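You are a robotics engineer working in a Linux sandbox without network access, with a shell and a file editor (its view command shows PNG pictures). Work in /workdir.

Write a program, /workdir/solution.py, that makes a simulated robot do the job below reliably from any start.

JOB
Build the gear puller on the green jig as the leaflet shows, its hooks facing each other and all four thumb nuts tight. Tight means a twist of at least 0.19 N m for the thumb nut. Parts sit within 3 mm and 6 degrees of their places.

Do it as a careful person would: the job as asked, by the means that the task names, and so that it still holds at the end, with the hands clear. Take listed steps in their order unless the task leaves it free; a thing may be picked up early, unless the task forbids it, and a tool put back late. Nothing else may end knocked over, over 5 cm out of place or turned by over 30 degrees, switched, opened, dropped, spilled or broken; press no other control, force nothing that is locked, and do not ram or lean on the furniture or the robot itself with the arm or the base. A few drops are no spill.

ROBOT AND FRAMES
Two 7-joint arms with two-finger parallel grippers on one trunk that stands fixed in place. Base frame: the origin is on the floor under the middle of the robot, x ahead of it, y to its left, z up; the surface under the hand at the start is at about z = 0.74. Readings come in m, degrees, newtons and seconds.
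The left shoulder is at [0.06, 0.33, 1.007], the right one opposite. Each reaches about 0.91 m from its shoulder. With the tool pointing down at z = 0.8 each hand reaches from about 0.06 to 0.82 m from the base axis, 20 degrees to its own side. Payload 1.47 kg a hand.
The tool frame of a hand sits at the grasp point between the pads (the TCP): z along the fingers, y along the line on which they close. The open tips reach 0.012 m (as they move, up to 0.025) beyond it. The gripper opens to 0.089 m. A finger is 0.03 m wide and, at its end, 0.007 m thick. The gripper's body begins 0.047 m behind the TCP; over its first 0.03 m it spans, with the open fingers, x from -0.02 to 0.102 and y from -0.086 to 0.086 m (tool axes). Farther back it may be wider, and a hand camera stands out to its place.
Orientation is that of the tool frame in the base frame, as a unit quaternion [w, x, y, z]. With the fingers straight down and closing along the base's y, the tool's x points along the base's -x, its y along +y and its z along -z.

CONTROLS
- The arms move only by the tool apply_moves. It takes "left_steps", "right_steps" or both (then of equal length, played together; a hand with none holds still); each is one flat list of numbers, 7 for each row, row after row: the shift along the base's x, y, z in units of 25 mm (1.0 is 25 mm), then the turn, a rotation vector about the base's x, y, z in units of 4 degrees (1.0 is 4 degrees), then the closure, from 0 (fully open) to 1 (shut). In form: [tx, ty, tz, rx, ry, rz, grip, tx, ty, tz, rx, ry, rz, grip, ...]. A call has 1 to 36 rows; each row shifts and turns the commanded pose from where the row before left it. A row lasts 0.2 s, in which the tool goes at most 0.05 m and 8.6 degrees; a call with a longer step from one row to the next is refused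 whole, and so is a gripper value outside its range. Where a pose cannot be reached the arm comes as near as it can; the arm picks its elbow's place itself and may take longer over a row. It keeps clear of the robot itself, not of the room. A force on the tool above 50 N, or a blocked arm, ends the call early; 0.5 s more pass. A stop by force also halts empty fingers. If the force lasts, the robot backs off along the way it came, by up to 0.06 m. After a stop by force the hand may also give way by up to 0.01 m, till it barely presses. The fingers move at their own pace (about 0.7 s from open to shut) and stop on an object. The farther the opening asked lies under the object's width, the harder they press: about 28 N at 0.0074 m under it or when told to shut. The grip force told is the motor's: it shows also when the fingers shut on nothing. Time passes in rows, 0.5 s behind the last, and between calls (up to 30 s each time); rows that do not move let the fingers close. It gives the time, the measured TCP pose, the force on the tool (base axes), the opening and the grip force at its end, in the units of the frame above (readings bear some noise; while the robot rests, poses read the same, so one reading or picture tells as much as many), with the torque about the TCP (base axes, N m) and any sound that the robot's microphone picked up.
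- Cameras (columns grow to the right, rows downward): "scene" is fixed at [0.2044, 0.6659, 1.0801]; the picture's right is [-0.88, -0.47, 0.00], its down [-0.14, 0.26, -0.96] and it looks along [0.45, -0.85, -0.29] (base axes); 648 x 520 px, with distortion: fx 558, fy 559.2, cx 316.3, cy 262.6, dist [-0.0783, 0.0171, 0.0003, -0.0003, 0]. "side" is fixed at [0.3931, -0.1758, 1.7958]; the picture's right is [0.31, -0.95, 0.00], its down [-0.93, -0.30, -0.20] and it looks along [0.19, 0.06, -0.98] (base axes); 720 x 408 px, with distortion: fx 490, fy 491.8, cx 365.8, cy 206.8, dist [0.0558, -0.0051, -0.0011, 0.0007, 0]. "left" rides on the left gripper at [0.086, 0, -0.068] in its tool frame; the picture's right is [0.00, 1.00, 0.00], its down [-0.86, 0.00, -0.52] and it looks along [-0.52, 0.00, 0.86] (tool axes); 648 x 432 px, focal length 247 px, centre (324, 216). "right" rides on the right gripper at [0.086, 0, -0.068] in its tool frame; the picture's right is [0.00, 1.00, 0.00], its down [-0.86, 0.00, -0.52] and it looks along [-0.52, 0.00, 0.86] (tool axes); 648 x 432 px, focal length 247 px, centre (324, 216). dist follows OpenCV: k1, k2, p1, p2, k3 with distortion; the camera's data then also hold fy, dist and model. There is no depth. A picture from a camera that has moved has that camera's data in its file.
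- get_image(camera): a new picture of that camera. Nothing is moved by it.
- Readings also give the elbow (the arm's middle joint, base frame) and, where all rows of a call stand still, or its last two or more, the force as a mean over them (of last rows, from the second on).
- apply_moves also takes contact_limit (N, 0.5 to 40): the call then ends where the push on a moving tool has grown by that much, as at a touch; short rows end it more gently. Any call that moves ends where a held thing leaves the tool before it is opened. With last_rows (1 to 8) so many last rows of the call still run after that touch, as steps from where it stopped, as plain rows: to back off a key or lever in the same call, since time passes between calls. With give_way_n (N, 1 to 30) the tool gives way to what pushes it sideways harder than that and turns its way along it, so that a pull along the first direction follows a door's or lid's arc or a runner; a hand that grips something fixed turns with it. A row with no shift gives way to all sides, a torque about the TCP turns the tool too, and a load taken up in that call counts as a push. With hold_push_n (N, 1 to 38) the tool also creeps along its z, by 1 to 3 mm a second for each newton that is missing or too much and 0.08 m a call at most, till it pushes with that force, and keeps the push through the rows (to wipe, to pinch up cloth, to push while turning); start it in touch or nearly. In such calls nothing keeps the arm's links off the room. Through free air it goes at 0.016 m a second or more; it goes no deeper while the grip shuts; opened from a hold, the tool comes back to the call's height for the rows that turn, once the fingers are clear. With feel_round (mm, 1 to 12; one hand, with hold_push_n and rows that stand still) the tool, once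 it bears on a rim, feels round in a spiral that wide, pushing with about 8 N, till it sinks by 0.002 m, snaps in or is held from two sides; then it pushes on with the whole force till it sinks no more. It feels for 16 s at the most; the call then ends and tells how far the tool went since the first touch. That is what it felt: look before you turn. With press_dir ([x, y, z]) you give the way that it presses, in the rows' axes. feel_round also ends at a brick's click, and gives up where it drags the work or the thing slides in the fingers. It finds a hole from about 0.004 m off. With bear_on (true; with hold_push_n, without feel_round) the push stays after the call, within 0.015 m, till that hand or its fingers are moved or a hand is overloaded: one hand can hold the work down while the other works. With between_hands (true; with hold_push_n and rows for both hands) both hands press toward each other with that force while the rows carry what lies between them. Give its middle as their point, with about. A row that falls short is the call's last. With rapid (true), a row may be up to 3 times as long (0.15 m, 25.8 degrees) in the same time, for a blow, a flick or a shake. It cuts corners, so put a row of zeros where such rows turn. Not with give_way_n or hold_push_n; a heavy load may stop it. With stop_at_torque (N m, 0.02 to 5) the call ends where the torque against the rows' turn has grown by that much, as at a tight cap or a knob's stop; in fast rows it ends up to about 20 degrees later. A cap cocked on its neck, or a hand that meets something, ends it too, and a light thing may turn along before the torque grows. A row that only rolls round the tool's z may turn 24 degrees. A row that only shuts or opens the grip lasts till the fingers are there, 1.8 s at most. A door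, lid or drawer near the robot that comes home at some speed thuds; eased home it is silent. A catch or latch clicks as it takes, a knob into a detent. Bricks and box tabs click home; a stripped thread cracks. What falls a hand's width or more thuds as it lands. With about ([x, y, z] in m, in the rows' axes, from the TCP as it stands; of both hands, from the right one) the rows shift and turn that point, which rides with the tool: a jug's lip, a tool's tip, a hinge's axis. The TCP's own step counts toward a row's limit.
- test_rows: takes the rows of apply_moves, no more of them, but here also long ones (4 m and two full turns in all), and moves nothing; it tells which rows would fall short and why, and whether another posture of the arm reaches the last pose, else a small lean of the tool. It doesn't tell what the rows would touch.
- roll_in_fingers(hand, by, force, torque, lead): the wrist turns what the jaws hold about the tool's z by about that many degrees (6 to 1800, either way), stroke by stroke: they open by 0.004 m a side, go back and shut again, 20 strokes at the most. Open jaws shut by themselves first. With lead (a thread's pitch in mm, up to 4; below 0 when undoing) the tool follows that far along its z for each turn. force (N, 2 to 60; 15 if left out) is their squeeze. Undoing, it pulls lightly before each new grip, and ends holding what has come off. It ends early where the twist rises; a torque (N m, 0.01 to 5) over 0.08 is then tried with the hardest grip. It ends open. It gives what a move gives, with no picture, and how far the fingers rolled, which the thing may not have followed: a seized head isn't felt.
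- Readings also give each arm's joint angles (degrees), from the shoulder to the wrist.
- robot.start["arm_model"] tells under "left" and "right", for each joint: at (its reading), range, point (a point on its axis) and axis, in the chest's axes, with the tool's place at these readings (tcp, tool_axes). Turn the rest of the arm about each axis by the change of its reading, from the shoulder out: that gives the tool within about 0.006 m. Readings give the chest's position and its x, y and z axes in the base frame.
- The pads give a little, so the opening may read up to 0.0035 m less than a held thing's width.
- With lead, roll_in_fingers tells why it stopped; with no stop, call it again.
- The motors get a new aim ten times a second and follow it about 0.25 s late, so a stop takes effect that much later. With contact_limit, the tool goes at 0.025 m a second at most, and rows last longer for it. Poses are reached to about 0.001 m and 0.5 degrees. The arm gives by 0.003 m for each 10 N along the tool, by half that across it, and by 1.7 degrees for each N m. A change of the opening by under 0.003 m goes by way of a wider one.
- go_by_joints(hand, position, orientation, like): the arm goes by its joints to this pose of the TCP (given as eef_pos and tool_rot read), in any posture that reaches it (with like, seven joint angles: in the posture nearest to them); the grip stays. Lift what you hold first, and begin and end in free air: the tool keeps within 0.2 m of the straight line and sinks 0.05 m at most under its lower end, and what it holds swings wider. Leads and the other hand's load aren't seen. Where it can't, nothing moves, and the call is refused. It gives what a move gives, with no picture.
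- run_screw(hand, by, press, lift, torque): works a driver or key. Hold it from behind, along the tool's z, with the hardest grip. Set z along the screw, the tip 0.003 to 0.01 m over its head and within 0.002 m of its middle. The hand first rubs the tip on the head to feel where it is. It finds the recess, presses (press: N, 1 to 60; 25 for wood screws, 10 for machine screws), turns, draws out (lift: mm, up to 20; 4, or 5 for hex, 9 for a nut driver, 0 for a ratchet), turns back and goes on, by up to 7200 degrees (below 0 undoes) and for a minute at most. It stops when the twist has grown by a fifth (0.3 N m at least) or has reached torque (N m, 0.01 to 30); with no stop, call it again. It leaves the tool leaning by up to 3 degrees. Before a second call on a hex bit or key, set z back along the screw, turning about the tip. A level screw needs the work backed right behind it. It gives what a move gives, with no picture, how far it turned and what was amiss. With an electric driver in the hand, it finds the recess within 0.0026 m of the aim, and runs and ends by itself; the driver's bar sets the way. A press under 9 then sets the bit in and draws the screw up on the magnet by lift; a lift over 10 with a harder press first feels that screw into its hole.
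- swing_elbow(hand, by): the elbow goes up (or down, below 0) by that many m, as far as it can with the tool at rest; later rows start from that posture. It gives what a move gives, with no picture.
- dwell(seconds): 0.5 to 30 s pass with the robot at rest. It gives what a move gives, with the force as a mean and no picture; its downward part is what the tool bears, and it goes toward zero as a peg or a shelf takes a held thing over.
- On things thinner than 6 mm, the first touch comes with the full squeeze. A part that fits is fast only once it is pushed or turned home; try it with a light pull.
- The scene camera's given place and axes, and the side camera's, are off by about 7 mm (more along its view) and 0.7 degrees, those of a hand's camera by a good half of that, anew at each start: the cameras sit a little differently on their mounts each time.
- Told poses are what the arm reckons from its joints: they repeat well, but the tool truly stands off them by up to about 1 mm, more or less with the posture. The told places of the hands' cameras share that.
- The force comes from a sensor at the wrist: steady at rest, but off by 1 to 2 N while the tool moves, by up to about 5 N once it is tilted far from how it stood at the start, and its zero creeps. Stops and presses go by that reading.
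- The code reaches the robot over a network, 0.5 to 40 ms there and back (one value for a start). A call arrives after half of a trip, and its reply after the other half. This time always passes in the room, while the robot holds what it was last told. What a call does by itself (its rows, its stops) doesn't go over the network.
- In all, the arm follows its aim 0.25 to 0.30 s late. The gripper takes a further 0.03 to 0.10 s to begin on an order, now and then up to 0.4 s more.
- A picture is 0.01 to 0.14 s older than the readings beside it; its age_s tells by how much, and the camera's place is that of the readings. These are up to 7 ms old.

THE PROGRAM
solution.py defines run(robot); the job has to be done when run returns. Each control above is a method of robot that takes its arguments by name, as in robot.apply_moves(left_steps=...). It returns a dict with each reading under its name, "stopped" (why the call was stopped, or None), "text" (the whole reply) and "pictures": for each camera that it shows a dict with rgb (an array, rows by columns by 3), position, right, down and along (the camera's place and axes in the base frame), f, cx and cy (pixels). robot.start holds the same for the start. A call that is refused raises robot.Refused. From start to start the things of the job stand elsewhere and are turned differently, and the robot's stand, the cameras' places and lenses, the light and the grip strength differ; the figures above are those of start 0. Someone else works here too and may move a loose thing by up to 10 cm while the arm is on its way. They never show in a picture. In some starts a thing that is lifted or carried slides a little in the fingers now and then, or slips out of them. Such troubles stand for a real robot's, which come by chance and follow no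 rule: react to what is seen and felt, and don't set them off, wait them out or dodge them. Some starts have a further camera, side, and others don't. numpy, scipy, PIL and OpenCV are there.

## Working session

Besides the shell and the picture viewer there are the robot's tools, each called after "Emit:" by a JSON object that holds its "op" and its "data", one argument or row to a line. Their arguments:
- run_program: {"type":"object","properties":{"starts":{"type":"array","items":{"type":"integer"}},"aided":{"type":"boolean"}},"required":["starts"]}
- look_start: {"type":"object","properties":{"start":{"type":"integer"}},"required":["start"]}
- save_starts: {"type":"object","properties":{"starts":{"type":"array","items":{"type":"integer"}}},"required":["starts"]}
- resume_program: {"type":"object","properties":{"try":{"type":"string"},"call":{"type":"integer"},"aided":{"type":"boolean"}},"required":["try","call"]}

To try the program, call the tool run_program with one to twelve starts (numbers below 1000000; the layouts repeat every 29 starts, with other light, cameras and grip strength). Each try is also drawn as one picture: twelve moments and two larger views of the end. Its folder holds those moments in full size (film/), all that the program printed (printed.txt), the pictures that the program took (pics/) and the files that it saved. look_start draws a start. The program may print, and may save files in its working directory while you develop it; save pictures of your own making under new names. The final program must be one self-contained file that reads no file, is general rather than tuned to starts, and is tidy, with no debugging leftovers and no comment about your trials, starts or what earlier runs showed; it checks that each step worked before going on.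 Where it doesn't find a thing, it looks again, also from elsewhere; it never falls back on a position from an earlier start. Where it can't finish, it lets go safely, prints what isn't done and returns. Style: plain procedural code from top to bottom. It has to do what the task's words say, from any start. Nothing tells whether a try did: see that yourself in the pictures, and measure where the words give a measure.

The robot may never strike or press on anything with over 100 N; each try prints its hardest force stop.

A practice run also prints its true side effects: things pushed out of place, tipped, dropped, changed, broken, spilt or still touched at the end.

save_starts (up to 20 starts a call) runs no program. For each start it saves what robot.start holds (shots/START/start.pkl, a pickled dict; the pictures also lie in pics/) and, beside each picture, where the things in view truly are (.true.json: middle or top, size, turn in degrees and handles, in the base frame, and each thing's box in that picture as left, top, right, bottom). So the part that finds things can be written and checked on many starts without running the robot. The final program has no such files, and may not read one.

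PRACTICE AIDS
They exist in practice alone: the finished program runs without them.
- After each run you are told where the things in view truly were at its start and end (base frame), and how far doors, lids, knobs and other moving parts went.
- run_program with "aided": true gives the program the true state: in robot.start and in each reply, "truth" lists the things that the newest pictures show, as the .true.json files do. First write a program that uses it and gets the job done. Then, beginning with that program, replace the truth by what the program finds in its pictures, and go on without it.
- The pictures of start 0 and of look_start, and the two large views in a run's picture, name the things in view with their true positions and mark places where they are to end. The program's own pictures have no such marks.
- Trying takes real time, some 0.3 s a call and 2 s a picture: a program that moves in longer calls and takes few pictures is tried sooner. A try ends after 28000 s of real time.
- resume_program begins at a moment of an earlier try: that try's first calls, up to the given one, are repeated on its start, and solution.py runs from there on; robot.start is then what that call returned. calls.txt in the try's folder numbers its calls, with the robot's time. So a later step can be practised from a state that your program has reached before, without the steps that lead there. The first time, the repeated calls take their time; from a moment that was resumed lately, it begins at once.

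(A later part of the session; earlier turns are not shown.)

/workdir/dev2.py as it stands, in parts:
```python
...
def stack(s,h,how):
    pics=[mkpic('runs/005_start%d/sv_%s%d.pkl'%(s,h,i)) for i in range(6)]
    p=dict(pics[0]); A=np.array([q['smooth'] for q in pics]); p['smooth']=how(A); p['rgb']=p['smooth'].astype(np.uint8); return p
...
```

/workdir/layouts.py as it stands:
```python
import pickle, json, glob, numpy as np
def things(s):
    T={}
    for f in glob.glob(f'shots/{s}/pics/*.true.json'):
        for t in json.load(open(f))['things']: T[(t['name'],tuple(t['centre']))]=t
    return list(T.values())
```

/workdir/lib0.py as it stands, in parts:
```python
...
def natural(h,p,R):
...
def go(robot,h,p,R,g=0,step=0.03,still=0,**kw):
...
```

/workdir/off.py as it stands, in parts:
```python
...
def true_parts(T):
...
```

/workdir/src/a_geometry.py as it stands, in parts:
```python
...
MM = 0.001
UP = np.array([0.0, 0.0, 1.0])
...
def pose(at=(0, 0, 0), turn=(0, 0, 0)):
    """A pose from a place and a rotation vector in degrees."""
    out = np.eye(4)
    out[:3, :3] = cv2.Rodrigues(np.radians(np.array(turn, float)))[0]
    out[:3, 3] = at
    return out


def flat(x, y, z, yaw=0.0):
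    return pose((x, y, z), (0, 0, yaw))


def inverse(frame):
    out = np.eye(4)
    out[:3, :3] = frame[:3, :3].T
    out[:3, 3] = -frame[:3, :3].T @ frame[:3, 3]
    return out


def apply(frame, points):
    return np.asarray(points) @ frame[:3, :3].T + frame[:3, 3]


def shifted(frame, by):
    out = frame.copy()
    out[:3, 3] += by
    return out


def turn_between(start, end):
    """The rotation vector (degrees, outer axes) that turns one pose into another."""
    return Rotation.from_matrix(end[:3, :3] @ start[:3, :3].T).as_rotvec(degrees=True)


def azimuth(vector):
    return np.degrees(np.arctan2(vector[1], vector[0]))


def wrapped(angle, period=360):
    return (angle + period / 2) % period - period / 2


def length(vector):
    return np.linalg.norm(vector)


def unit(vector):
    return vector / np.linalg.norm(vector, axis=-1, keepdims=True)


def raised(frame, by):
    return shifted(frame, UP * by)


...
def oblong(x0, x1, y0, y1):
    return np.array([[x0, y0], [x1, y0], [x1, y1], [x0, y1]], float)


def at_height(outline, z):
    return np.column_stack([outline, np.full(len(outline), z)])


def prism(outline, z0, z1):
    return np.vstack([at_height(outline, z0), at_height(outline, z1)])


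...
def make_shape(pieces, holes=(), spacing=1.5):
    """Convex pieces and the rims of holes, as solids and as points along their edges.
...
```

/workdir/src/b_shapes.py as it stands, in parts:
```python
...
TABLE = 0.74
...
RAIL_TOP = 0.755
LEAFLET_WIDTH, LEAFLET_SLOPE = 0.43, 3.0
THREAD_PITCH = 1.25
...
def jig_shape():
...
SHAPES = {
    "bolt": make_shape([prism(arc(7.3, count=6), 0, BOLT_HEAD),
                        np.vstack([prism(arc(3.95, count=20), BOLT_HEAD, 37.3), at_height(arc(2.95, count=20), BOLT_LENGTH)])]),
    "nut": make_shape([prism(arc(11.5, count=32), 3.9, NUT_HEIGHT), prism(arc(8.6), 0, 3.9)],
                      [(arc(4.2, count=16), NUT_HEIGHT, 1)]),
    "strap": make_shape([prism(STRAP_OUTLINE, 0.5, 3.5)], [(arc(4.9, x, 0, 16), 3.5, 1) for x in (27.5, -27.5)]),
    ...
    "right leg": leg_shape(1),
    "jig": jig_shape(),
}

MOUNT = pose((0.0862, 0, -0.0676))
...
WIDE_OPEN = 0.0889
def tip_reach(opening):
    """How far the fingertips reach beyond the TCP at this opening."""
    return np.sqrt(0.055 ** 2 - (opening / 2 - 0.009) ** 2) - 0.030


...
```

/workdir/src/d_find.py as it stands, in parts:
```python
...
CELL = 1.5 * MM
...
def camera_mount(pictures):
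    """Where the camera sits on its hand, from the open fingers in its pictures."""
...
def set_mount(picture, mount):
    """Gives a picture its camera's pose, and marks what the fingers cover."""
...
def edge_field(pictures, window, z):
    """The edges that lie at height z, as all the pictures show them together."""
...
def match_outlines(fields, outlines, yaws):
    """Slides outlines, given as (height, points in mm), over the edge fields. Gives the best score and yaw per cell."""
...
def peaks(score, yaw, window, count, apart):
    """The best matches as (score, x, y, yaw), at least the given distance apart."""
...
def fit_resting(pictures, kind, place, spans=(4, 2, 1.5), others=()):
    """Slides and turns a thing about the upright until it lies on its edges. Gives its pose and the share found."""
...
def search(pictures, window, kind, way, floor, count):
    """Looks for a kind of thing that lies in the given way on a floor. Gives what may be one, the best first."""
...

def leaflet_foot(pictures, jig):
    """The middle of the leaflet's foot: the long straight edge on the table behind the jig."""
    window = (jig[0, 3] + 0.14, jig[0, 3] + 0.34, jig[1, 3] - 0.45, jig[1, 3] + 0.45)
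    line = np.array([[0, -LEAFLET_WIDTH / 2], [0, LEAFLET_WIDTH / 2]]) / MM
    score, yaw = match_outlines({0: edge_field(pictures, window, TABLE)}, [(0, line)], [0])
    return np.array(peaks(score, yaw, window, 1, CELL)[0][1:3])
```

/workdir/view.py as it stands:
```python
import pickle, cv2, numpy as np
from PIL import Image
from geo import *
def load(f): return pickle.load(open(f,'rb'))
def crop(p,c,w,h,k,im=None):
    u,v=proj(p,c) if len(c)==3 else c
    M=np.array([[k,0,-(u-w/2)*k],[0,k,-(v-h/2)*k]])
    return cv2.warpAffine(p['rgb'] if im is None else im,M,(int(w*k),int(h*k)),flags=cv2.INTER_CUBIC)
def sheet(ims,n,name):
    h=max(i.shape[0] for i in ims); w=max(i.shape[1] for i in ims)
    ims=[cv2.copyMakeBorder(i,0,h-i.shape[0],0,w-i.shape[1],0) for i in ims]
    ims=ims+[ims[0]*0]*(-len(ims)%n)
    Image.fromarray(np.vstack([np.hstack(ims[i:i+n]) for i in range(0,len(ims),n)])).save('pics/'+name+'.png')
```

View /workdir/pics/m.png

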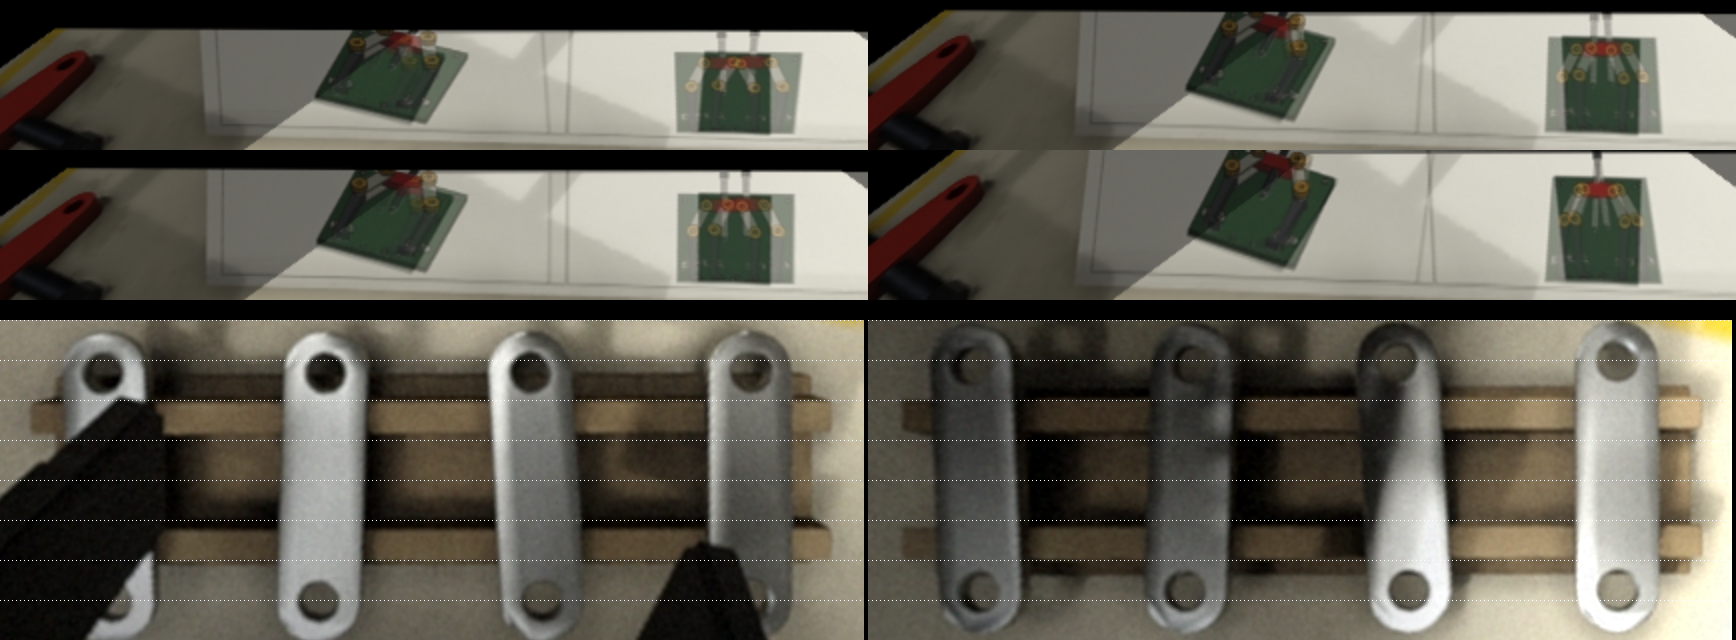

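```bash
cd /workdir; python3 - <<'E'
s=open('src/d_find.py').read()
i=s.index('def leaflet_foot(')
s=s[:i]+'''def leaflet_foot(pictures, jig):
    """The pose of the leaflet's foot: the long straight edge on the table behind the jig."""
    window = (jig[0, 3] + 0.14, jig[0, 3] + 0.36, jig[1, 3] - 0.42, jig[1, 3] + 0.42)
    line = np.array([[0, -LEAFLET_WIDTH / 2], [0, LEAFLET_WIDTH / 2]]) / MM
    score, yaws = match_outlines({0: edge_field(pictures, window, TABLE)}, [(0, line)], np.arange(-12, 12.1, 0.5))
    _, x, y, yaw = peaks(score, yaws, window, 1, CELL)[0]
    return flat(x, y, TABLE, yaw)
'''
open('src/d_find.py','w').write(s)
s=open('src/b_shapes.py').read()
s=s.replace("0.43, 3.0","0.43, 2.7")
open('src/b_shapes.py','w').write(s)
E
cat > src/e_arm.py <<'E'


# ---------------------------------------------------------------- moving the arms

HANDS = ("right", "left")
SIDE = {"left": 1, "right": -1}
SHOULDER = {"left": np.array([0.06, 0.33, 1.007]), "right": np.array([0.06, -0.33, 1.007])}
UPPER_ARM, FOREARM, HAND_LENGTH, WRIST_OFFSET = 0.2977, 0.3512, 0.247, 0.076


def pointing(side, tilt=0.0, lean=0.0):
    """A tool that points down, its camera towards the azimuth side, its fingers tilted that way and leaning across."""
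    return pose(turn=(0, 0, side)) @ pose(turn=(0, -tilt, 0)) @ pose(turn=(180 + lean, 0, 0))


def reach(hand, tools):
    """For tool poses: the arm's length that is to spare (m) and the roll of the wrist (degrees)."""
    way, x, z = tools[..., :3, 3] - SHOULDER[hand], tools[..., :3, 0], tools[..., :3, 2]
    out = unit(way - (way * z).sum(axis=-1, keepdims=True) * z)
    spare = UPPER_ARM + FOREARM - np.linalg.norm(way - HAND_LENGTH * z - WRIST_OFFSET * out, axis=-1)
    return spare, np.degrees(np.arctan2((np.cross(out, x) * z).sum(axis=-1), (out * x).sum(axis=-1)))


def posture(hand, tool):
    """The joint angles that reach a pose with the elbow up and the hand in the plane of the arm."""
    way, z = tool[:3, 3] - SHOULDER[hand], tool[:3, 2]
    out = unit(way - (way @ z) * z)
    normal, wrist = np.cross(out, z), way - HAND_LENGTH * z - WRIST_OFFSET * out
    span = min(length(wrist), UPPER_ARM + FOREARM - 1e-6)
    rise = np.degrees(np.arccos((UPPER_ARM ** 2 + span ** 2 - FOREARM ** 2) / (2 * UPPER_ARM * span))) + 10.16
    fall = np.degrees(np.arccos((FOREARM ** 2 + span ** 2 - UPPER_ARM ** 2) / (2 * FOREARM * span))) + 12.75
    upper, fore = (apply(pose(turn=-angle * normal), unit(wrist)) for angle in (rise, -fall))
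    axes = Rotation.from_matrix(np.column_stack([np.cross(normal, upper), normal, upper]))
    first, second, third = axes.as_euler("ZYZ", degrees=True)
    if abs(third) > 90:
        first, second, third = wrapped(first + 180), -second, wrapped(third + 180)
    bend = np.degrees(np.arctan2(np.cross(fore, z) @ normal, fore @ z))
    sign = -SIDE[hand]
    return np.array([sign * first, second, sign * third, 180 - rise - fall, 0, bend, sign * reach(hand, tool)[1]])


def tool_of(job, hand):
    w, x, y, z = job["reading"][hand + "_tool_rot"]
    return pose(job["reading"][hand + "_eef_pos"], Rotation.from_quat([x, y, z, w]).as_rotvec(degrees=True))


def opening_of(job, hand):
    return job["reading"][hand + "_opening"]


def force_on(job, hand):
    return np.array(job["reading"][hand + "_force"])


def send(job, hand, rows, **options):
    """Plays rows of (shift in m, turn in degrees). Gives why the arm stopped early, or None."""
    for first in range(0, len(rows), 36):
        steps = [float(value) for shift, turn in rows[first:first + 36]
                 for value in (*shift / 0.025, *turn / 4, job["grip"][hand])]
        job["reading"] = job["robot"].apply_moves(**{hand + "_steps": steps}, **options)
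        log_reply(job, hand, "rows %d %s" % (len(steps) // 7, options or ""))  #DBG
        if job["reading"]["stopped"]:
            return job["reading"]["stopped"]
    return None


def still(count):
    return [(np.zeros(3), np.zeros(3))] * count


def way_between(hand, start, end, step):
    """Poses on the straight line to the end, turning the way that keeps the wrist within its range."""
    def split(tool):
        swing = Rotation.align_vectors([tool[:3, 2]], [-UP])[0].as_rotvec(degrees=True)
        side = azimuth(pose(turn=-swing)[:3, :3] @ tool[:3, 0])
        return np.r_[tool[:3, 3], swing, wrapped(side - azimuth(tool[:3, 3] - SHOULDER[hand]))]

    def join(values):
        return pose(values[:3], values[3:6]) @ pointing(values[6] + azimuth(values[:3] - SHOULDER[hand]))

    first, last = split(start), split(end)
    turning = length(last[3:6] - first[3:6]) + abs(last[6] - first[6]) + length(last[:3] - first[:3]) * 60
    count = int(max(length(last[:3] - first[:3]) / step, turning / 7)) + 1
    return [join(values) for values in np.linspace(first, last, count + 1)[1:]]


def move(job, hand, *targets, step=0.03, **options):
    poses = [tool_of(job, hand)]
    for target in targets:
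        poses += way_between(hand, poses[-1], target, step)
    rows = [(b[:3, 3] - a[:3, 3], turn_between(a, b)) for a, b in zip(poses, poses[1:])]
    return send(job, hand, rows, **options)


def settle(job, hand, target):
    """Makes up for what the joints lag, until the tool stands on the target."""
    for _ in range(4):
        tool = tool_of(job, hand)
        miss, turn = target[:3, 3] - tool[:3, 3], turn_between(tool, target)
        if length(miss) < 0.35 * MM and length(turn) < 0.5:
            break
        move(job, hand, target, step=0.005)


def set_opening(job, hand, opening):
    job["grip"][hand] = float(np.clip(1 - opening / WIDE_OPEN, 0, 1))


def work_fingers(job, hand, opening):
    set_opening(job, hand, opening)
    send(job, hand, still(1))


def straighten_arm(job, hand, tool):
    """Goes to a pose in free air by the joints, into the plain posture."""
    x, y, z, w = Rotation.from_matrix(tool[:3, :3]).as_quat()
    job["reading"] = job["robot"].go_by_joints(hand=hand, position=tool[:3, 3].tolist(), orientation=[w, x, y, z],
                                               like=posture(hand, tool).tolist())
    log_reply(job, hand, "joints")  #DBG


def parking(hand):
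    return shifted(pointing(30 * SIDE[hand]), (0.36, 0.50 * SIDE[hand], 1.05))


def drawn_in(job, hand, tool, height):
    """The tool at this height, drawn towards its shoulder until it is in easy reach and clear of the leaflet."""
    tool = raised(tool, max(0.0, height - tool[2, 3]))
    back = unit((SHOULDER[hand] - tool[:3, 3]) * [1, 1, 0]) * 0.005
    while reach(hand, tool)[0] < 0.004 or apply(inverse(job["leaflet"]) @ tool, CAMERA_POINTS)[:, 0].max() > 0.0:
        tool = shifted(tool, back)
    return tool


def crossing(job, hand, target, height):
    """The poses by which the tool goes up, over everything on the table, and to above the target."""
    start = tool_of(job, hand)
    if length((target - start)[:2, 3]) < 0.012 and length(turn_between(start, target)) < 12:
        return []
    ends = [raised(tool, np.clip(height - tool[2, 3], 0, 0.06)) for tool in (start, target)]
    return [ends[0], drawn_in(job, hand, start, height), drawn_in(job, hand, target, height), ends[1]]


def travel(job, hand, target):
    """Takes the empty hand to a pose, with the other hand out of the way."""
    for other in HANDS:
        if other != hand:
            park(job, other)
    way = crossing(job, hand, target, 0.89)
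    if way:
        move(job, hand, *way[:3], step=0.045)
        angles = np.array(job["reading"][hand + "_joint angles"])
        if np.abs(angles - posture(hand, way[2])).max() > 15:
            straighten_arm(job, hand, way[2])
    move(job, hand, *way[3:], target)


def park(job, hand):
    if length((tool_of(job, hand) - parking(hand))[:3, 3]) > 0.02:
        move(job, hand, *crossing(job, hand, parking(hand), 0.95)[:2], parking(hand), step=0.045)


def take_picture(job, hand):
    shot = job["robot"].get_image(camera=hand)
    job["truth"] = shot.get("truth")  #DBG
    shot = shot["pictures"][hand]
    picture = {"rgb": shot["rgb"], "smooth": cv2.GaussianBlur(shot["rgb"].astype(np.float32), (0, 0), 0.6),
               "f": shot["f"], "centre": np.array([shot["cx"], shot["cy"]]) - 0.5,
               "tool": tool_of(job, hand), "opening": opening_of(job, hand)}
    set_mount(picture, job["mount"][hand])
    log_picture(job, hand, picture)  #DBG
    return picture
E
cat > src/f_plan.py <<'E'


# ---------------------------------------------------------------- choosing grasps

MAP_CORNER, MAP_SIZE = np.array([0.1, -0.75]), (1000, 1500)
MARGINS = (1, 2, 4)
CAMERA_POINTS = np.array([[x, y, z] for x in (-45, 45, 115) for y in (-35, 35) for z in (-48, -100)]) * MM
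SYMMETRY = {"bolt": 60, "nut": 15, "strap": 180}


def box_points(x, y, z, spacing):
    """Points over the faces of a box that is given by its three ranges in mm."""
    axes = [np.linspace(low, high, int(np.ceil(abs(high - low) / spacing)) + 1) for low, high in (x, y, z)]
    points = np.stack(np.meshgrid(*axes), axis=-1).reshape(-1, 3)
    return points[(points == [x[0], y[0], z[0]]).any(axis=1) | (points == [x[1], y[1], z[1]]).any(axis=1)] * MM


def gripper_points(opening):
    pad, tip = opening / 2 / MM, tip_reach(opening) / MM
    finger = np.vstack([box_points((-15.5, 15.5), (pad, pad + 7), (tip - 36, tip), 7),
                        box_points((-8, 8), (pad + 8, pad + 14.5), (tip - 36, tip - 14), 9),
                        box_points((-17, 17), (pad, pad + 34), (-50, tip - 44), 18)])
    return np.vstack([finger, finger * [1, -1, 1], box_points((-42, 112), (-45, 45), (-100, -48), 30)])


def relief(job, things):
    """Maps in mm cells of how high things stand, grown sideways by each of the margins."""
    heights = np.full(MAP_SIZE, TABLE - MM, np.float32)
    tops = [apply(thing["pose"], piece) for thing in things for piece in SHAPES[thing["kind"]]["pieces"]]
    for rise in np.arange(0, 0.3, 0.01):
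        band = oblong(rise / LEAFLET_SLOPE - 0.012, 0.16, -LEAFLET_WIDTH / 2 - 0.025, LEAFLET_WIDTH / 2 + 0.025)
        tops.append(apply(job["leaflet"], at_height(band, rise + 0.01)))
    for top in sorted(tops, key=lambda corners: corners[:, 2].max()):
        cells = ((top[:, :2] - MAP_CORNER) / MM * 16)[:, ::-1].astype(np.int32)
        cv2.fillConvexPoly(heights, cv2.convexHull(cells), float(top[:, 2].max()), shift=4)
    return [cv2.dilate(heights, cv2.getStructuringElement(cv2.MORPH_ELLIPSE, (2 * m + 1, 2 * m + 1))) for m in MARGINS]


def crowding(maps, tool, points):
    """The cost of how near the points of a tool come to things: 0 with room to spare, infinite in collision."""
    points = apply(tool, points)
    cells = tuple(np.clip(((points[:, :2] - MAP_CORNER) / MM).round().astype(int), 0, np.array(MAP_SIZE) - 1).T)
    for heights, cost in zip(maps[::-1], (0, 4, 14)):
        if (points[:, 2] > heights[cells]).all():
            return cost
    return np.inf


def grasp_family(site, sides, width, touch, lows, tilts, slides=(0,), leans=(0,), cost=0.0, lasting=None):
    """Grasps round a site of a part (all in mm and degrees, in the part's frame).

    The pads meet the part on the patch touch = (half its length, lowest z, highest z). A low is the height of
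    the lowest fingertip; a slide moves the fingers towards the camera's side. A lasting grasp is fit for seating.
    """
    half, bottom, top = touch
    patch = np.array([[x, 0, z] for x in np.linspace(-half, half, 7) for z in np.linspace(bottom, top, 7)])
    tip, grasps = tip_reach(width * MM) / MM, []
    corners = prism(oblong(-15.5, 15.5, -width / 2 - 7, width / 2 + 7), tip, tip)
    for low, tilt, slide, lean in product(lows, tilts, slides, leans):
        tool = pointing(0, tilt, lean)
        tool = shifted(tool, (slide, 0, (bottom + top) / 2))
        tool = shifted(tool, tool[:3, 2] * (low - apply(tool, corners)[:, 2].min()) / tool[2, 2])
        x, _, z = apply(inverse(tool), patch).T
        covered = ((np.abs(x) < 15) & (z < tip - 0.3) & (z > tip - 36)).mean()
        if covered > 0.12:
            tool[:3, 3] *= MM
            price = cost + 0.25 * tilt + 2.0 * abs(lean) + 0.4 * abs(slide) + 15 * (1 - covered)
            grasps += [{"tool": flat(site[0] * MM, site[1] * MM, 0, side) @ tool, "width": width * MM, "cost": price,
                        "lasting": lean == 0 and (lasting is None or lasting(tilt, slide))} for side in sides]
    return grasps


def leg_grasps():
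    return [grasp for x, width, cost in ((-36, 14.5, 0), (-24, 15.5, 4), (-50, 13.5, 4), (-66, 12.5, 8), (-4, 18.6, 10))
            for side in (0, 180)
            for grasp in grasp_family((x, 0), [side], width, (14, 1, 15), (2, 12.6), range(0, 31, 6),
                                      leans=(0, 4, -4, 8, -8), cost=cost + side / 60)]


GRASPS = {
    "bolt": grasp_family((0, 0), range(0, 360, 15), 8, (0, 16, 37), (13,), range(0, 43, 6), (0, 5, -5)),
    "nut": grasp_family((0, 0), range(0, 360, 15), 23, (0, 4.5, 14.5), (3.5, 1.5), range(0, 37, 6), (0, 5, 9, -5, -9),
                        lasting=lambda tilt, slide: tilt <= 6 and slide == 0),
    "strap": grasp_family((0, 0), (0, 180), 20, (14, 0.7, 3.3), (0.2,), (0, 2, 4))
    + grasp_family((0, 0), (90, 270), 75, (0, 0.7, 3.3), (0.2, -4, -8), range(0, 25, 4), (0, 6), cost=10,
                   lasting=lambda tilt, slide: False),
    "yoke": [grasp for x in (33, -33, -40) for side in (0, 180)
             for grasp in grasp_family((x, 0), [side], 10.4, (14, 7, 9), (1.5,), range(0, 37, 6), leans=(0, 6, -6, 12, -12),
                                       cost=abs(x) - 33 + (0 if (x > 0) == (side > 0) else 5))],
    "left leg": leg_grasps(),
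    "right leg": leg_grasps(),
}


def tool_cost(maps, hand, tool, points):
    """The cost of working at this tool pose, from the arm's reach and the room round the fingers."""
    spare, roll = reach(hand, np.array([tool, raised(tool, 0.05)]))
    if spare.min() < 0.002 or np.abs(roll).max() > 162:
        return np.inf
    return crowding(maps, tool, points) + max(0.0, 0.012 - spare.min()) * 300 + abs(roll[0]) / 90


def best_gap(maps, hand, tool, width):
    """The cost of a tool pose with the fingers apart for a part of this width, and the opening that suits it."""
    cost = tool_cost(maps, hand, tool, GRIPPER(round(width + 0.012, 4)))
    if cost < 4:
        return cost, width + 0.012
    return min((cost, width + 0.012), (tool_cost(maps, hand, tool, GRIPPER(round(width + 0.005, 4))) + 3, width + 0.005))


def best_seating(maps, hand, kind, seat, held, width):
    """The cheapest of the like ways to put a held part on its seat: cost, the part's pose, opening to let go."""
    ways = []
    for turn in range(0, 360, SYMMETRY.get(kind, 360)):
        place = seat @ flat(0, 0, 0, turn)
        cost, opening = best_gap(maps, hand, place @ inverse(held), width)
        ways.append((cost, turn, place, opening))
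    cost, _, place, opening = min(ways, key=lambda way: way[:2])
    return cost, place, opening


def best_grasp(maps, part, prices):
    """The cheapest grasp on a part. The prices, by (hand, number of grasp), tell what comes after each."""
    best, grasps = {"cost": np.inf}, GRASPS[part["kind"]]
    for (hand, number), price in sorted(prices.items(), key=lambda item: item[1]):
        if price >= best["cost"]:
            break
        grasp = grasps[number]
        cost, opening = best_gap(maps, hand, part["pose"] @ grasp["tool"], grasp["width"])
        if price + cost < best["cost"]:
            best = {"cost": price + cost, "hand": hand, "grasp": grasp, "opening": opening, "part": part}
    return best


def seating_prices(maps, kind, seat):
    """The cost of each grasp by which a hand can seat this kind of part."""
    prices = {}
    for hand, (number, grasp) in product(HANDS, enumerate(GRASPS[kind])):
        if grasp["lasting"]:
            cost = best_seating(maps, hand, kind, seat, inverse(grasp["tool"]), grasp["width"])[0]
            if cost < np.inf:
                prices[hand, number] = cost + grasp["cost"]
    return prices


def plan_fetch(job, parts, prices):
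    """Which of the parts to take next and how: straight to its seat if that is good, or else by way of the table."""
    maps, kind = relief(job, everything(job)), parts[0]["kind"]
    resting = {hand: 3 * (length((tool_of(job, hand) - parking(hand))[:3, 3]) < 0.02) for hand in HANDS}
    direct = {key: price + resting[key[0]] for key, price in prices.items()}
    by_table = {(hand, number): grasp["cost"] + 25 + resting[hand]
                for hand, (number, grasp) in product(HANDS, enumerate(GRASPS[kind]))}
    plans = [{**best_grasp(maps, part, offer), "direct": offer is direct} for part in parts for offer in (direct, by_table)]
    return min(plans, key=lambda plan: plan["cost"])


def plan_put_down(job, hold, prices):
    """A free place on the table where a held part can be left and then taken with a good grasp for its seat."""
    part, hand, jig = hold["part"], hold["hand"], job["jig"]["pose"]
    others = [thing for thing in everything(job) if thing is not part]
    maps, corners = relief(job, others), SHAPES[part["kind"]]["corners"]
    taken = np.vstack([apply(thing["pose"], SHAPES[thing["kind"]]["points"][::5]) for thing in others])[:, :2]
    middle = (corners.max(axis=0) + corners.min(axis=0)) / 2 * [1, 1, 0]
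    room = np.linalg.norm(corners[:, :2] - middle[:2], axis=1).max() + 0.03
    spots = [jig[:2, 3] + (x, y) for x in np.arange(-0.26, -0.11, 0.02) for y in np.arange(-0.24, 0.25, 0.02)]
    spots.sort(key=lambda spot: max(0.0, room - np.linalg.norm(taken - spot, axis=1).min()) * 10 + length(spot - jig[:2, 3]))
    best = (np.inf, None, None)
    for rank, (x, y) in enumerate(spots[:60:5]):
        if best[0] < 2 * rank + min(prices.values()) + 4:
            break
        for yaw in range(0, 360, 30):
            place = flat(x, y, TABLE, yaw) @ pose(-middle)
            cost, opening = best_gap(maps, hand, raised(place @ inverse(hold["held"]), hold["overhang"]), hold["width"])
            cost += 2 * rank + length(turn_between(part["pose"], place)) / 90
            if cost < best[0]:
                cost += best_grasp(maps, {**part, "pose": place}, prices)["cost"]
                best = min(best, (cost, place, opening), key=lambda item: item[0])
    return best[1:]


def everything(job):
    return [job["jig"]] + job["fixtures"] + job["seated"] + job["loose"]


GRIPPER = lru_cache(None)(gripper_points)
E
python3 - <<'E'
s=open('/workdir/src/a_geometry.py').read()
s="from functools import lru_cache\nfrom itertools import product\n\n"+s
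open('/workdir/src/a_geometry.py','w').write(s)
s=open('/workdir/src/f_plan.py').read()
s=s.replace("\n\nGRIPPER = lru_cache(None)(gripper_points)\n","").replace("GRIPPER(","gripper_points(").replace("def gripper_points","@lru_cache(None)\ndef gripper_points")
open('/workdir/src/f_plan.py','w').write(s)
s=open('/workdir/src/b_shapes.py').read()
s=s.replace('''    "jig": jig_shape(),
''','''    "jig": jig_shape(),
    "rest": make_shape([prism(oblong(-100, 100, -25, 25), 0, 5)] + [prism(oblong(-100, 100, y, y + 8), 5, 14.4) for y in (-20, 12)]),
''')
open('/workdir/src/b_shapes.py','w').write(s)
E
cat > /tmp/v.py <<'E'
exec(open('off.py').read())
import lib0
for h in HANDS:
    T=shifted(pointing(40,15,3),(.6,.1*SIDE[h],.8)); print(posture(h,T),lib0.natural(h,T[:3,3],T[:3,:3]))
print({k:len(v) for k,v in GRASPS.items()},len(gripper_points(.02)))
E
python3 /tmp/v.py
```

```text
[  5.28  28.83  16.92  66.16   0.    25.36 -21.11] [  5.28  28.83  16.92 113.84   0.    25.36 -21.11]
[ 50.72  35.46 -26.62  76.97   0.    41.85  69.26] [ 50.72  35.47 -26.62 103.02   0.    41.85  69.26]
{'bolt': 576, 'nut': 1488, 'strap': 78, 'yoke': 210, 'left leg': 338, 'right leg': 338} 342
```

```bash
cd /workdir; sed -i 's/sign \* third, 180 - rise - fall, 0/sign * third, rise + fall, 0/' src/e_arm.py
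cat > src/g_steps.py <<'E'


# ---------------------------------------------------------------- taking stock

NEEDED = {"yoke": 1, "left leg": 1, "right leg": 1, "nut": 4, "strap": 4, "bolt": 4}
LEAST_SCORE = {"yoke": 0.4, "left leg": 0.42, "right leg": 0.42, "nut": 0.48, "strap": 0.42, "bolt": 0.38}


def look_over(job, hand, spots, height=1.02):
    """Pictures from above each of the spots, with the fingers wide open."""
    set_opening(job, hand, WIDE_OPEN)
    pictures = []
    for x, y in spots:
        tool = pointing(0, 28)
        move(job, hand, shifted(tool, (x, y, height) - apply(tool, MOUNT[:3, 3])), step=0.045)
        pictures.append(take_picture(job, hand))
    return pictures


def survey(job):
    """Looks over the whole table with both hands, and learns how their cameras sit."""
    pictures = []
    for hand in HANDS:
        straighten_arm(job, hand, parking(hand))
    for hand in HANDS:
        spots = [(x, y * SIDE[hand]) for x, y in ((0.42, 0.33), (0.58, 0.33), (0.74, 0.33), (0.74, 0.11), (0.58, 0.11), (0.42, 0.11))]
        own = look_over(job, hand, spots)
        job["mount"][hand], found = camera_mount(own)
        log(job, "mount", hand, found, (inverse(MOUNT) @ job["mount"][hand])[:3, 3] / MM)  #DBG
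        for picture in own:
            set_mount(picture, job["mount"][hand])
        pictures += own
        move(job, hand, parking(hand), step=0.045)
    return pictures


def middle_of(thing):
    corners = SHAPES[thing["kind"]]["corners"]
    return apply(thing["pose"], (corners.max(axis=0) + corners.min(axis=0)) / 2)


def overlaps(thing, other):
    """Whether a good part of a thing lies within the other's outline, seen from above."""
    points = apply(thing["pose"], SHAPES[thing["kind"]]["points"][::7])[:, :2].astype(np.float32)
    hulls = [cv2.convexHull(apply(other["pose"], piece)[:, :2].astype(np.float32)) for piece in SHAPES[other["kind"]]["pieces"]]
    return np.mean([max(cv2.pointPolygonTest(hull, point, True) for hull in hulls) > -MM for point in points]) > 0.3


def add_parts(job, pictures, window, kinds):
    """Adds to the loose parts those that the pictures show, as far as they are still lacking."""
    for kind in kinds:
        floor = RAIL_TOP if kind == "strap" else TABLE
        for thing in search(pictures, window, kind, STANDING[kind], floor, 3 * NEEDED[kind] + 2):
            known = [other for other in everything(job) if other["kind"] != "rest"]
            x, y, _ = apply(inverse(job["leaflet"]), middle_of(thing))
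            if (sum(other["kind"] == kind for other in known) < NEEDED[kind] and thing["score"] > LEAST_SCORE[kind]
                    and (x < 0 or abs(y) > LEAFLET_WIDTH / 2) and not any(overlaps(thing, other) for other in known)):
                job["loose"].append(thing)
                log(job, "found", kind, thing["score"], show(thing["pose"]))  #DBG


def take_stock(job):
    pictures = survey(job)
    job["jig"] = search(pictures, (0.3, 0.9, -0.45, 0.45), "jig", STANDING["jig"], TABLE, 2)[0]
    job["leaflet"] = leaflet_foot(pictures, job["jig"]["pose"])
    log(job, "jig", job["jig"]["score"], show(job["jig"]["pose"]), "leaflet", show(job["leaflet"]))  #DBG
    y = job["jig"]["pose"][1, 3]
    add_parts(job, pictures, (0.25, 0.95, max(y - 0.55, -0.58), y + 0.45), NEEDED)
    straps = np.array([part["pose"][:3, 3] for part in job["loose"] if part["kind"] == "strap"])
    along = np.linalg.svd(straps - straps.mean(axis=0))[2][0]
    job["fixtures"] = [{"kind": "rest", "pose": flat(*straps.mean(axis=0)[:2], TABLE, azimuth(along))}]


# ---------------------------------------------------------------- picking up

def neighbours(job, thing):
    return [(SHAPES[other["kind"]], other["pose"]) for other in everything(job)
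            if other is not thing and length(middle_of(other) - middle_of(thing)) < 0.15]


def distance_between(kind, first, second):
    corners = SHAPES[kind]["corners"]
    return np.linalg.norm(apply(first, corners) - apply(second, corners), axis=1).max()


def check_place(job, picture, part):
    """Fits a loose part anew. Gives how far it is from where it was thought to be, infinite if it isn't there."""
    kind, old = part["kind"], part["pose"]
    tries = [fit_resting([picture], kind, old @ flat(0, 0, 0, more), (7, 4, 2, 1.5), neighbours(job, part))
             for more in ((0, 20, -20) if kind == "bolt" else (0,))]
    place, found = max(tries, key=lambda item: item[1])
    log(job, "check", kind, found, show(place), "was", show(old), view=(kind, place))  #DBG
    if found < 0.36:
        return np.inf
    part["pose"] = place
    return distance_between(kind, old, place)


def fit_held(picture, hold, spread=(2 * MM, 0.5 * MM, 2 * MM, 2, 4, 4), spans=(6, 4, 2, 1.5)):
    """Fits the held part's pose in the tool's frame. Gives it and the share of its edges found."""
    pads = pose((0, 0, tip_reach(hold["width"]) - 0.006))

    def moved(values):
        return pads @ pose(values[:3], values[3:]) @ inverse(pads) @ hold["held"]

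    term = (picture, SHAPES[hold["part"]["kind"]], lambda v: inverse(picture["mount"]) @ moved(v), [picture["fingers"]])
    values, found, _ = fit([term], spread, spans)
    return moved(values), found[0]


def pick(job, plan):
    """Takes a part as planned. Gives the hold, or None if the part wasn't as expected."""
    part, hand, grasp = plan["part"], plan["hand"], plan["grasp"]
    log(job, "PICK", part["kind"], hand, plan["direct"], plan["cost"], show(part["pose"] @ grasp["tool"]), plan["opening"])  #DBG
    set_opening(job, hand, max(plan["opening"], 0.06))
    travel(job, hand, raised(part["pose"] @ grasp["tool"], 0.04))
    off = check_place(job, take_picture(job, hand), part)
    if off == np.inf:
        look_again(job, hand, part)
    if off > 4 * MM:
        return None
    tool = part["pose"] @ grasp["tool"]
    work_fingers(job, hand, plan["opening"])
    stopped = move(job, hand, raised(tool, 0.004), step=0.005, contact_limit=5)
    if not stopped and part["kind"] == "strap":
        move(job, hand, raised(tool, -0.006), step=0.0007, contact_limit=2)
        log(job, "touch", (tool_of(job, hand) - tool)[2, 3] / MM, opening_of(job, hand))  #DBG
        tool[2, 3] = tool_of(job, hand)[2, 3] + 0.001 + 0.0003 * force_on(job, hand)[2] * 0
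    if stopped:
        move(job, hand, raised(tool, 0.04))
        return None
    move(job, hand, tool, step=0.003)
    settle(job, hand, tool)
    work_fingers(job, hand, 0)
    if not grasp["width"] - 5 * MM < opening_of(job, hand) < grasp["width"] + 3 * MM:
        work_fingers(job, hand, plan["opening"])
        move(job, hand, raised(tool, 0.04))
        return None
    picture = take_picture(job, hand)
    check_place(job, picture, part)
    job["loose"] = [other for other in job["loose"] if other is not part]
    hold = {"part": part, "hand": hand, "width": grasp["width"], "held": inverse(picture["tool"]) @ part["pose"]}
    hold["overhang"] = max(0.0, part["pose"][2, 3] + 0.0002 - apply(picture["tool"], gripper_points(hold["width"]))[:, 2].min())
    move(job, hand, raised(tool, 0.045), step=0.012)
    watch_hold(job, hold, take_picture(job, hand))
    return hold


def watch_hold(job, hold, picture):
    held, found = fit_held(picture, hold)
    log(job, "held", found, show(held), "was", show(hold["held"]), opening_of(job, hold["hand"]), view=(hold["part"]["kind"], picture["tool"] @ held))  #DBG


def look_again(job, hand, part):
    """Searches round the place of a part that isn't there."""
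    job["loose"] = [other for other in job["loose"] if other is not part]
    x, y, _ = middle_of(part)
    move(job, hand, *crossing(job, hand, parking(hand), 0.89)[:2], step=0.045)
    pictures = look_over(job, hand, [(min(x, 0.74) + dx, y + dy) for dx, dy in ((0, 0.05), (0, -0.05), (-0.1, 0))])
    add_parts(job, pictures, (x - 0.16, x + 0.16, y - 0.16, y + 0.16), [part["kind"]])


# ---------------------------------------------------------------- putting down

def carry(job, hold, target):
    hand = hold["hand"]
    lowest = apply(target @ hold["held"], SHAPES[hold["part"]["kind"]]["corners"])[:, 2].min()
    return move(job, hand, *crossing(job, hand, target, target[2, 3] - lowest + 0.80), target)


def let_go(job, hold, opening):
    hand = hold["hand"]
    work_fingers(job, hand, opening)
    move(job, hand, raised(tool_of(job, hand), 0.04), step=0.01)


def put_down(job, hold, prices):
    hand, part = hold["hand"], hold["part"]
    place, opening = plan_put_down(job, hold, prices)
    log(job, "PUT DOWN", show(place))  #DBG
    tool = raised(place @ inverse(hold["held"]), hold["overhang"])
    carry(job, hold, raised(tool, 0.03))
    watch_hold(job, hold, take_picture(job, hand))
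    move(job, hand, raised(tool, 0.003), step=0.005, contact_limit=5) or move(job, hand, raised(tool, -0.004), step=0.001, contact_limit=2)
    log(job, "touch", (tool_of(job, hand) - tool)[2, 3] / MM)  #DBG
    let_go(job, hold, opening)
    part["pose"] = place
    job["loose"].append(part)
    check_place(job, take_picture(job, hand), part)


def refit_jig(job, picture, hold):
    """Fits the jig and what is seated on it anew, as this hand sees it from here."""
    jig = job["jig"]["pose"]
    things = [job["jig"]] + job["seated"]
    covers = [(SHAPES[thing["kind"]], picture["view"] @ thing["pose"]) for thing in things]
    in_hand = [picture["fingers"], (SHAPES[hold["part"]["kind"]], inverse(picture["mount"]) @ hold["held"])]

    def change(values):
        return jig @ flat(values[0], values[1], 0, values[2]) @ inverse(jig)

    terms = [(picture, SHAPES[thing["kind"]], lambda v, at=thing["pose"]: picture["view"] @ change(v) @ at,
              in_hand + covers[:number] + covers[number + 1:]) for number, thing in enumerate(things)]
    values, found, _ = fit(terms, (2 * MM, 2 * MM, 0.5))
    for thing in things:
        thing["pose"] = change(values) @ thing["pose"]
    log(job, "jig", found, show(job["jig"]["pose"]), view=[(t["kind"], t["pose"]) for t in things])  #DBG


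def seat_part(job, hold, seat, depth):
    hand, part = hold["hand"], hold["part"]
    maps = relief(job, everything(job))
    cost, place, opening = best_seating(maps, hand, part["kind"], job["jig"]["pose"] @ seat, hold["held"], hold["width"])
    seat = inverse(job["jig"]["pose"]) @ place
    log(job, "SEAT", cost, show(place @ inverse(hold["held"])))  #DBG
    carry(job, hold, raised(place @ inverse(hold["held"]), depth + 0.008))
    picture = take_picture(job, hand)
    watch_hold(job, hold, picture)
    refit_jig(job, picture, hold)
    tool = job["jig"]["pose"] @ seat @ inverse(hold["held"])
    move(job, hand, raised(tool, depth + 0.003), step=0.003)
    settle(job, hand, raised(tool, depth + 0.003))
    take_picture(job, hand)  #DBG
    move(job, hand, raised(tool, -0.004), step=0.0015, contact_limit=4)
    log(job, "down", (tool_of(job, hand) - tool)[:3, 3] / MM)  #DBG
    if part["kind"] == "nut":
        take_picture(job, hand)  #DBG
        for _ in range(3):
            job["reading"] = job["robot"].roll_in_fingers(hand=hand, by=1500, torque=0.26, lead=THREAD_PITCH)
            log_reply(job, hand, "roll")  #DBG
            log(job, job["reading"]["text"])  #DBG
            log(job, "down", (tool_of(job, hand) - tool)[:3, 3] / MM)  #DBG
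            if (tool_of(job, hand) - tool)[2, 3] < 1.0 * MM:
                break
        opening = max(opening, opening_of(job, hand))
    elif (tool_of(job, hand) - tool)[2, 3] > 2 * MM:
        take_picture(job, hand)  #DBG
        send(job, hand, still(3), hold_push_n=8, feel_round=3, press_dir=[0, 0, -1])
        log(job, job["reading"]["text"])  #DBG
        move(job, hand, raised(tool_of(job, hand), tool[2, 3] - tool_of(job, hand)[2, 3] - 0.004), step=0.0015, contact_limit=4)
        log(job, "down", (tool_of(job, hand) - tool)[:3, 3] / MM)  #DBG
    let_go(job, hold, opening)
    part["pose"] = job["jig"]["pose"] @ seat
    job["seated"].append(part)
    take_picture(job, hand)
    log(job, "seated", view=(part["kind"], part["pose"]))  #DBG


# ---------------------------------------------------------------- the job

def leaflet_steps():
    """The leaflet's steps in order: the kind of part, its seat on the jig, and how deep it sinks to get there."""
    def seat(point, side, z, yaw=0.0):
        return flat(point[0] * MM, side * point[1] * MM, z * MM, yaw)

    def straps(z):
        return [("strap", seat((FAR_POCKET + NEAR_POCKET) / 2, side, z, side * azimuth(FAR_POCKET - NEAR_POCKET)), (tips - z) * MM)
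                for side in (1, -1)]

    tips, stack = BOLT_LENGTH - BOLT_HEAD, 2 * STRAP_THICK + LEG_THICK
    pockets = list(product((FAR_POCKET, NEAR_POCKET), (1, -1)))
    return ([("bolt", seat(point, side, -BOLT_HEAD, 30), BOLT_HEAD * MM) for point, side in pockets]
            + straps(0)
            + [("yoke", seat(FAR_POCKET, 0, STRAP_THICK), (tips - STRAP_THICK) * MM)]
            + [(hand + " leg", seat(NEAR_POCKET, side, STRAP_THICK, -1.8 * side), (tips - STRAP_THICK) * MM) for hand, side in SIDE.items()]
            + straps(STRAP_THICK + LEG_THICK)
            + [("nut", seat(point, side, stack), (tips - stack) * MM) for point, side in pockets])


def do_step(job, kind, seat, depth):
    for _ in range(8):
        prices = seating_prices(relief(job, everything(job)), kind, job["jig"]["pose"] @ seat)
        parts = [part for part in job["loose"] if part["kind"] == kind]
        if not parts:
            return False
        plan = plan_fetch(job, parts, prices)
        if plan["cost"] == np.inf:
            return False
        hold = pick(job, plan)
        if hold and plan["direct"]:
            seat_part(job, hold, seat, depth)
            return True
        if hold:
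            put_down(job, hold, prices)
    return False


def run(robot):
    job = {"robot": robot, "reading": robot.start, "grip": dict.fromkeys(HANDS, 0.0), "mount": dict.fromkeys(HANDS, MOUNT),
           "fixtures": [], "seated": [], "loose": []}
    take_stock(job)
    for kind, seat, depth in leaflet_steps():
        if not do_step(job, kind, seat, depth):
            print("Not done:", kind)
            break
    for hand in HANDS:
        park(job, hand)
E
cat > src/z_debug.py <<'E'


import pickle  #DBG
def fmt(v):  #DBG
    if isinstance(v, (float, np.floating)): return "%.3g" % v  #DBG
    if isinstance(v, np.ndarray): return "[" + " ".join("%.2f" % x if abs(x) < 1 else "%.1f" % x for x in v.ravel()) + "]"  #DBG
    return str(v)  #DBG
def show(T):  #DBG
    z = T[:3, 2] * (1 if T[2, 2] > 0 else -1)  #DBG
    return "(%.1f %.1f %.1f y%.1f t%.1f,%.1f)" % (*T[:3, 3] / MM, azimuth(T[:, 0]), *np.degrees(np.arcsin(z[:2])))  #DBG
def log(job, *words, view=None):  #DBG
    line = "%6.1f #%d " % (job["reading"].get("clock", 0), job.get("shots", 0) - 1) + " ".join(map(fmt, words))  #DBG
    open("log.txt", "a").write(line + "\n")  #DBG
    if view is not None: pickle.dump(("view", job["shots"] - 1, line, view), open("meta.pkl", "ab"))  #DBG
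def log_reply(job, hand, what):  #DBG
    r = job["reading"]  #DBG
    extra = {k: v for k, v in r.items() if not k.startswith(("left_", "right_", "chest")) and k not in ("text", "pictures", "clock", "stopped", "truth")}  #DBG
    log(job, "   .", hand[0], what, show(tool_of(job, hand)), "F", force_on(job, hand), "M", np.array(r[hand + "_moment"]), "op %.1f" % (r[hand + "_opening"] / MM), r[hand + "_finger_force"], r["stopped"] or "", extra or "")  #DBG
def log_picture(job, hand, picture):  #DBG
    job["shots"] = job.get("shots", 0) + 1  #DBG
    pickle.dump(("picture", job["shots"] - 1, hand, {k: picture[k] for k in ("tool", "opening", "mount", "f", "centre")}, job["truth"]), open("meta.pkl", "ab"))  #DBG
E
cat > build.py <<'E'
import glob, sys
text=''.join(open(f).read() for f in sorted(glob.glob('/workdir/src/*.py')))
if 'final' in sys.argv:
    text='\n'.join(l for l in text.split('\n') if not l.endswith('#DBG')).rstrip('\n')+'\n'
open('/workdir/solution.py','w').write(text); compile(text,'solution.py','exec'); print(len(text.split('\n')),'lines')
E
python3 build.py
cat > plansim.py <<'E'
exec(open('off.py').read())
def log(*a,**k): pass
JIGS=pickle.load(open('jigs.pkl','rb'))
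def fake(s):
    T=things(s); jig=flat(*JIGS[s],JIG_TOP)
    job={'reading':{},'jig':{'kind':'jig','pose':jig},'seated':[],'leaflet':flat(jig[0,3]+.245,jig[1,3],TABLE),'loose':[{'kind':k,'pose':p} for k,p in true_parts(T)]}
    for h in HANDS: job['reading'][h+'_eef_pos']=parking(h)[:3,3]; job['reading'][h+'_tool_rot']=[0,1,0,0]
    far=max([middle_of(p)[0]+.035 for p in job['loose'] if abs(p['pose'][1,3]-jig[1,3])<.24]+[0]); job['leaflet'][0,3]=max(far,job['leaflet'][0,3])
    st=np.array([p['pose'][:3,3] for p in job['loose'] if p['kind']=='strap'])
    job['fixtures']=[{'kind':'rest','pose':flat(*st.mean(0)[:2],TABLE,azimuth(np.linalg.svd(st-st.mean(0))[2][0]))}]
    return job
def tl(T): return '%d'%round(np.degrees(np.arccos(-T[2,2])))
for s in map(int,sys.argv[1:]):
    job=fake(s); out=[]; t0=time.time()
    for kind,seat,depth in leaflet_steps():
        txt=kind.split()[-1][0]
        for _ in range(3):
            prices=seating_prices(relief(job,everything(job)),kind,job['jig']['pose']@seat)
            if not prices: txt+='NOSEAT'; break
            plan=plan_fetch(job,[p for p in job['loose'] if p['kind']==kind],prices)
            if plan['cost']==np.inf: txt+='NOPICK'; break
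            part=plan['part']; g=plan['grasp']; job['loose']=[p for p in job['loose'] if p is not part]
            txt+='%s%s/%d'%(plan['hand'][0].upper(),tl(g['tool']),plan['cost'])
            if plan['direct']: part['pose']=job['jig']['pose']@seat; job['seated'].append(part); break
            hold=dict(part=part,hand=plan['hand'],width=g['width'],held=inverse(g['tool']),overhang=max(0,.0002-apply(g['tool'],gripper_points(g['width']))[:,2].min()))
            place,_=plan_put_down(job,hold,prices); txt+='>'
            if place is None: txt+='NOSPOT'; break
            part['pose']=place; job['loose'].append(part)
        out.append(txt)
    print(s,'%.0fs'%(time.time()-t0),*out,flush=True)
E
python3 - <<'E'
import pickle
J={0:(.580,-.162),1:(.566,.004),2:(.572,-.076),3:(.625,-.066),4:(.62,-.068),5:(.572,-.016),6:(.63,-.126),7:(.63,.038),8:(.578,-.072),9:(.572,-.078),10:(.574,-.072),11:(.578,-.02),12:(.58,-.022),13:(.57,-.166),14:(.624,.026),15:(.578,.042),16:(.566,.082),17:(.64,-.016),18:(.574,-.12),19:(.576,-.008),20:(.578,.032),21:(.582,-.014),22:(.568,-.064),23:(.582,.096),24:(.57,-.062),25:(.66,-.05),26:(.574,-.118),27:(.574,.038),28:(.578,-.068)}
J={s:(round((x-.575)/.05)*.05+.575,round((y+.015)/.05)*.05-.015) for s,(x,y) in J.items()}
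pickle.dump(J,open('jigs.pkl','wb'))
E
(timeout 550 python3 plansim.py 0 1 3 9 12 > /tmp/o1 2>&1 & timeout 550 python3 plansim.py 22 25 8 14 19 > /tmp/o2 2>&1; wait; cat /tmp/o1 /tmp/o2)
```

```text
1199 lines
0 6s bR0/3 bR0/3 bL0/3 bR0/4 sR0/4 sR0/3 yNOPICK lR18/14 lR12/11 sR0/4 sL0/28>R0/3 nR0/3 nR0/3 nR0/3 nR0/3
1 8s bL0/3 bL0/3 bL0/3 bL24/11 sL0/3 sL0/4 yR0/7 lR0/5 lR18/19 sL0/4 sL24/58>R0/3 nR0/3 nR0/3 nR0/3 nR36/42>R0/3
3 7s bR0/3 bR0/3 bL0/3 bL30/13 sL0/4 sR0/4 yR18/14 lR0/5 lR0/5 sL0/4 sL0/28>R0/3 nR0/3 nR0/3 nR0/3 nR0/3
9 8s bR0/3 bR0/3 bR0/3 bL6/7 sL0/3 sL0/4 yL0/7 lR0/16 lR0/6 sL0/3 sL0/5 nR0/3 nR0/3 nR0/30>L0/3 nR12/35>L0/3
12 6s bL0/3 bL0/3 bL0/3 bR0/3 sL0/3 sL0/4 yL0/8 lR0/15 lR12/11 sL0/3 sL0/4 nL0/3 nR0/3 nR6/5 nL0/20
22 6s bR0/3 bR0/3 bR0/3 bL0/3 sL0/3 sR0/3 yL0/7 lR0/9 lR0/7 sL0/3 sL0/4 nL0/3 nR0/3 nR0/3 nR0/3
25 7s bR6/6 bR18/9 bL6/4 bL18/9 sL0/28>R2/10 sL0/28>R0/3 yL12/12 lR0/5 lR0/6 sL0/28>R4/12 sL8/40>R0/3 nR6/6 nR6/4 nR0/3 nR12/35>R0/3
8 6s bR0/3 bR0/3 bR0/3 bL0/3 sL0/3 sL0/4 yL0/3 lR0/5 lR24/17 sL0/3 sNOPICK nR0/3 nR0/3 nR0/3 nR0/3
14 6s bL0/3 bL0/3 bL18/9 bL24/11 sL0/3 sL0/4 yL0/4 lR0/5 lR0/13 sL0/4 sL8/40>R0/3 nL0/3 nL0/4 nL0/3 nR0/3
19 6s bL0/3 bR0/3 bR0/3 bR0/3 sL0/3 sL0/4 yL6/14 lR0/16 lR24/55>R0/5 sL0/3 sL0/4 nR0/3 nR0/3 nL0/3 nR0/3
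```

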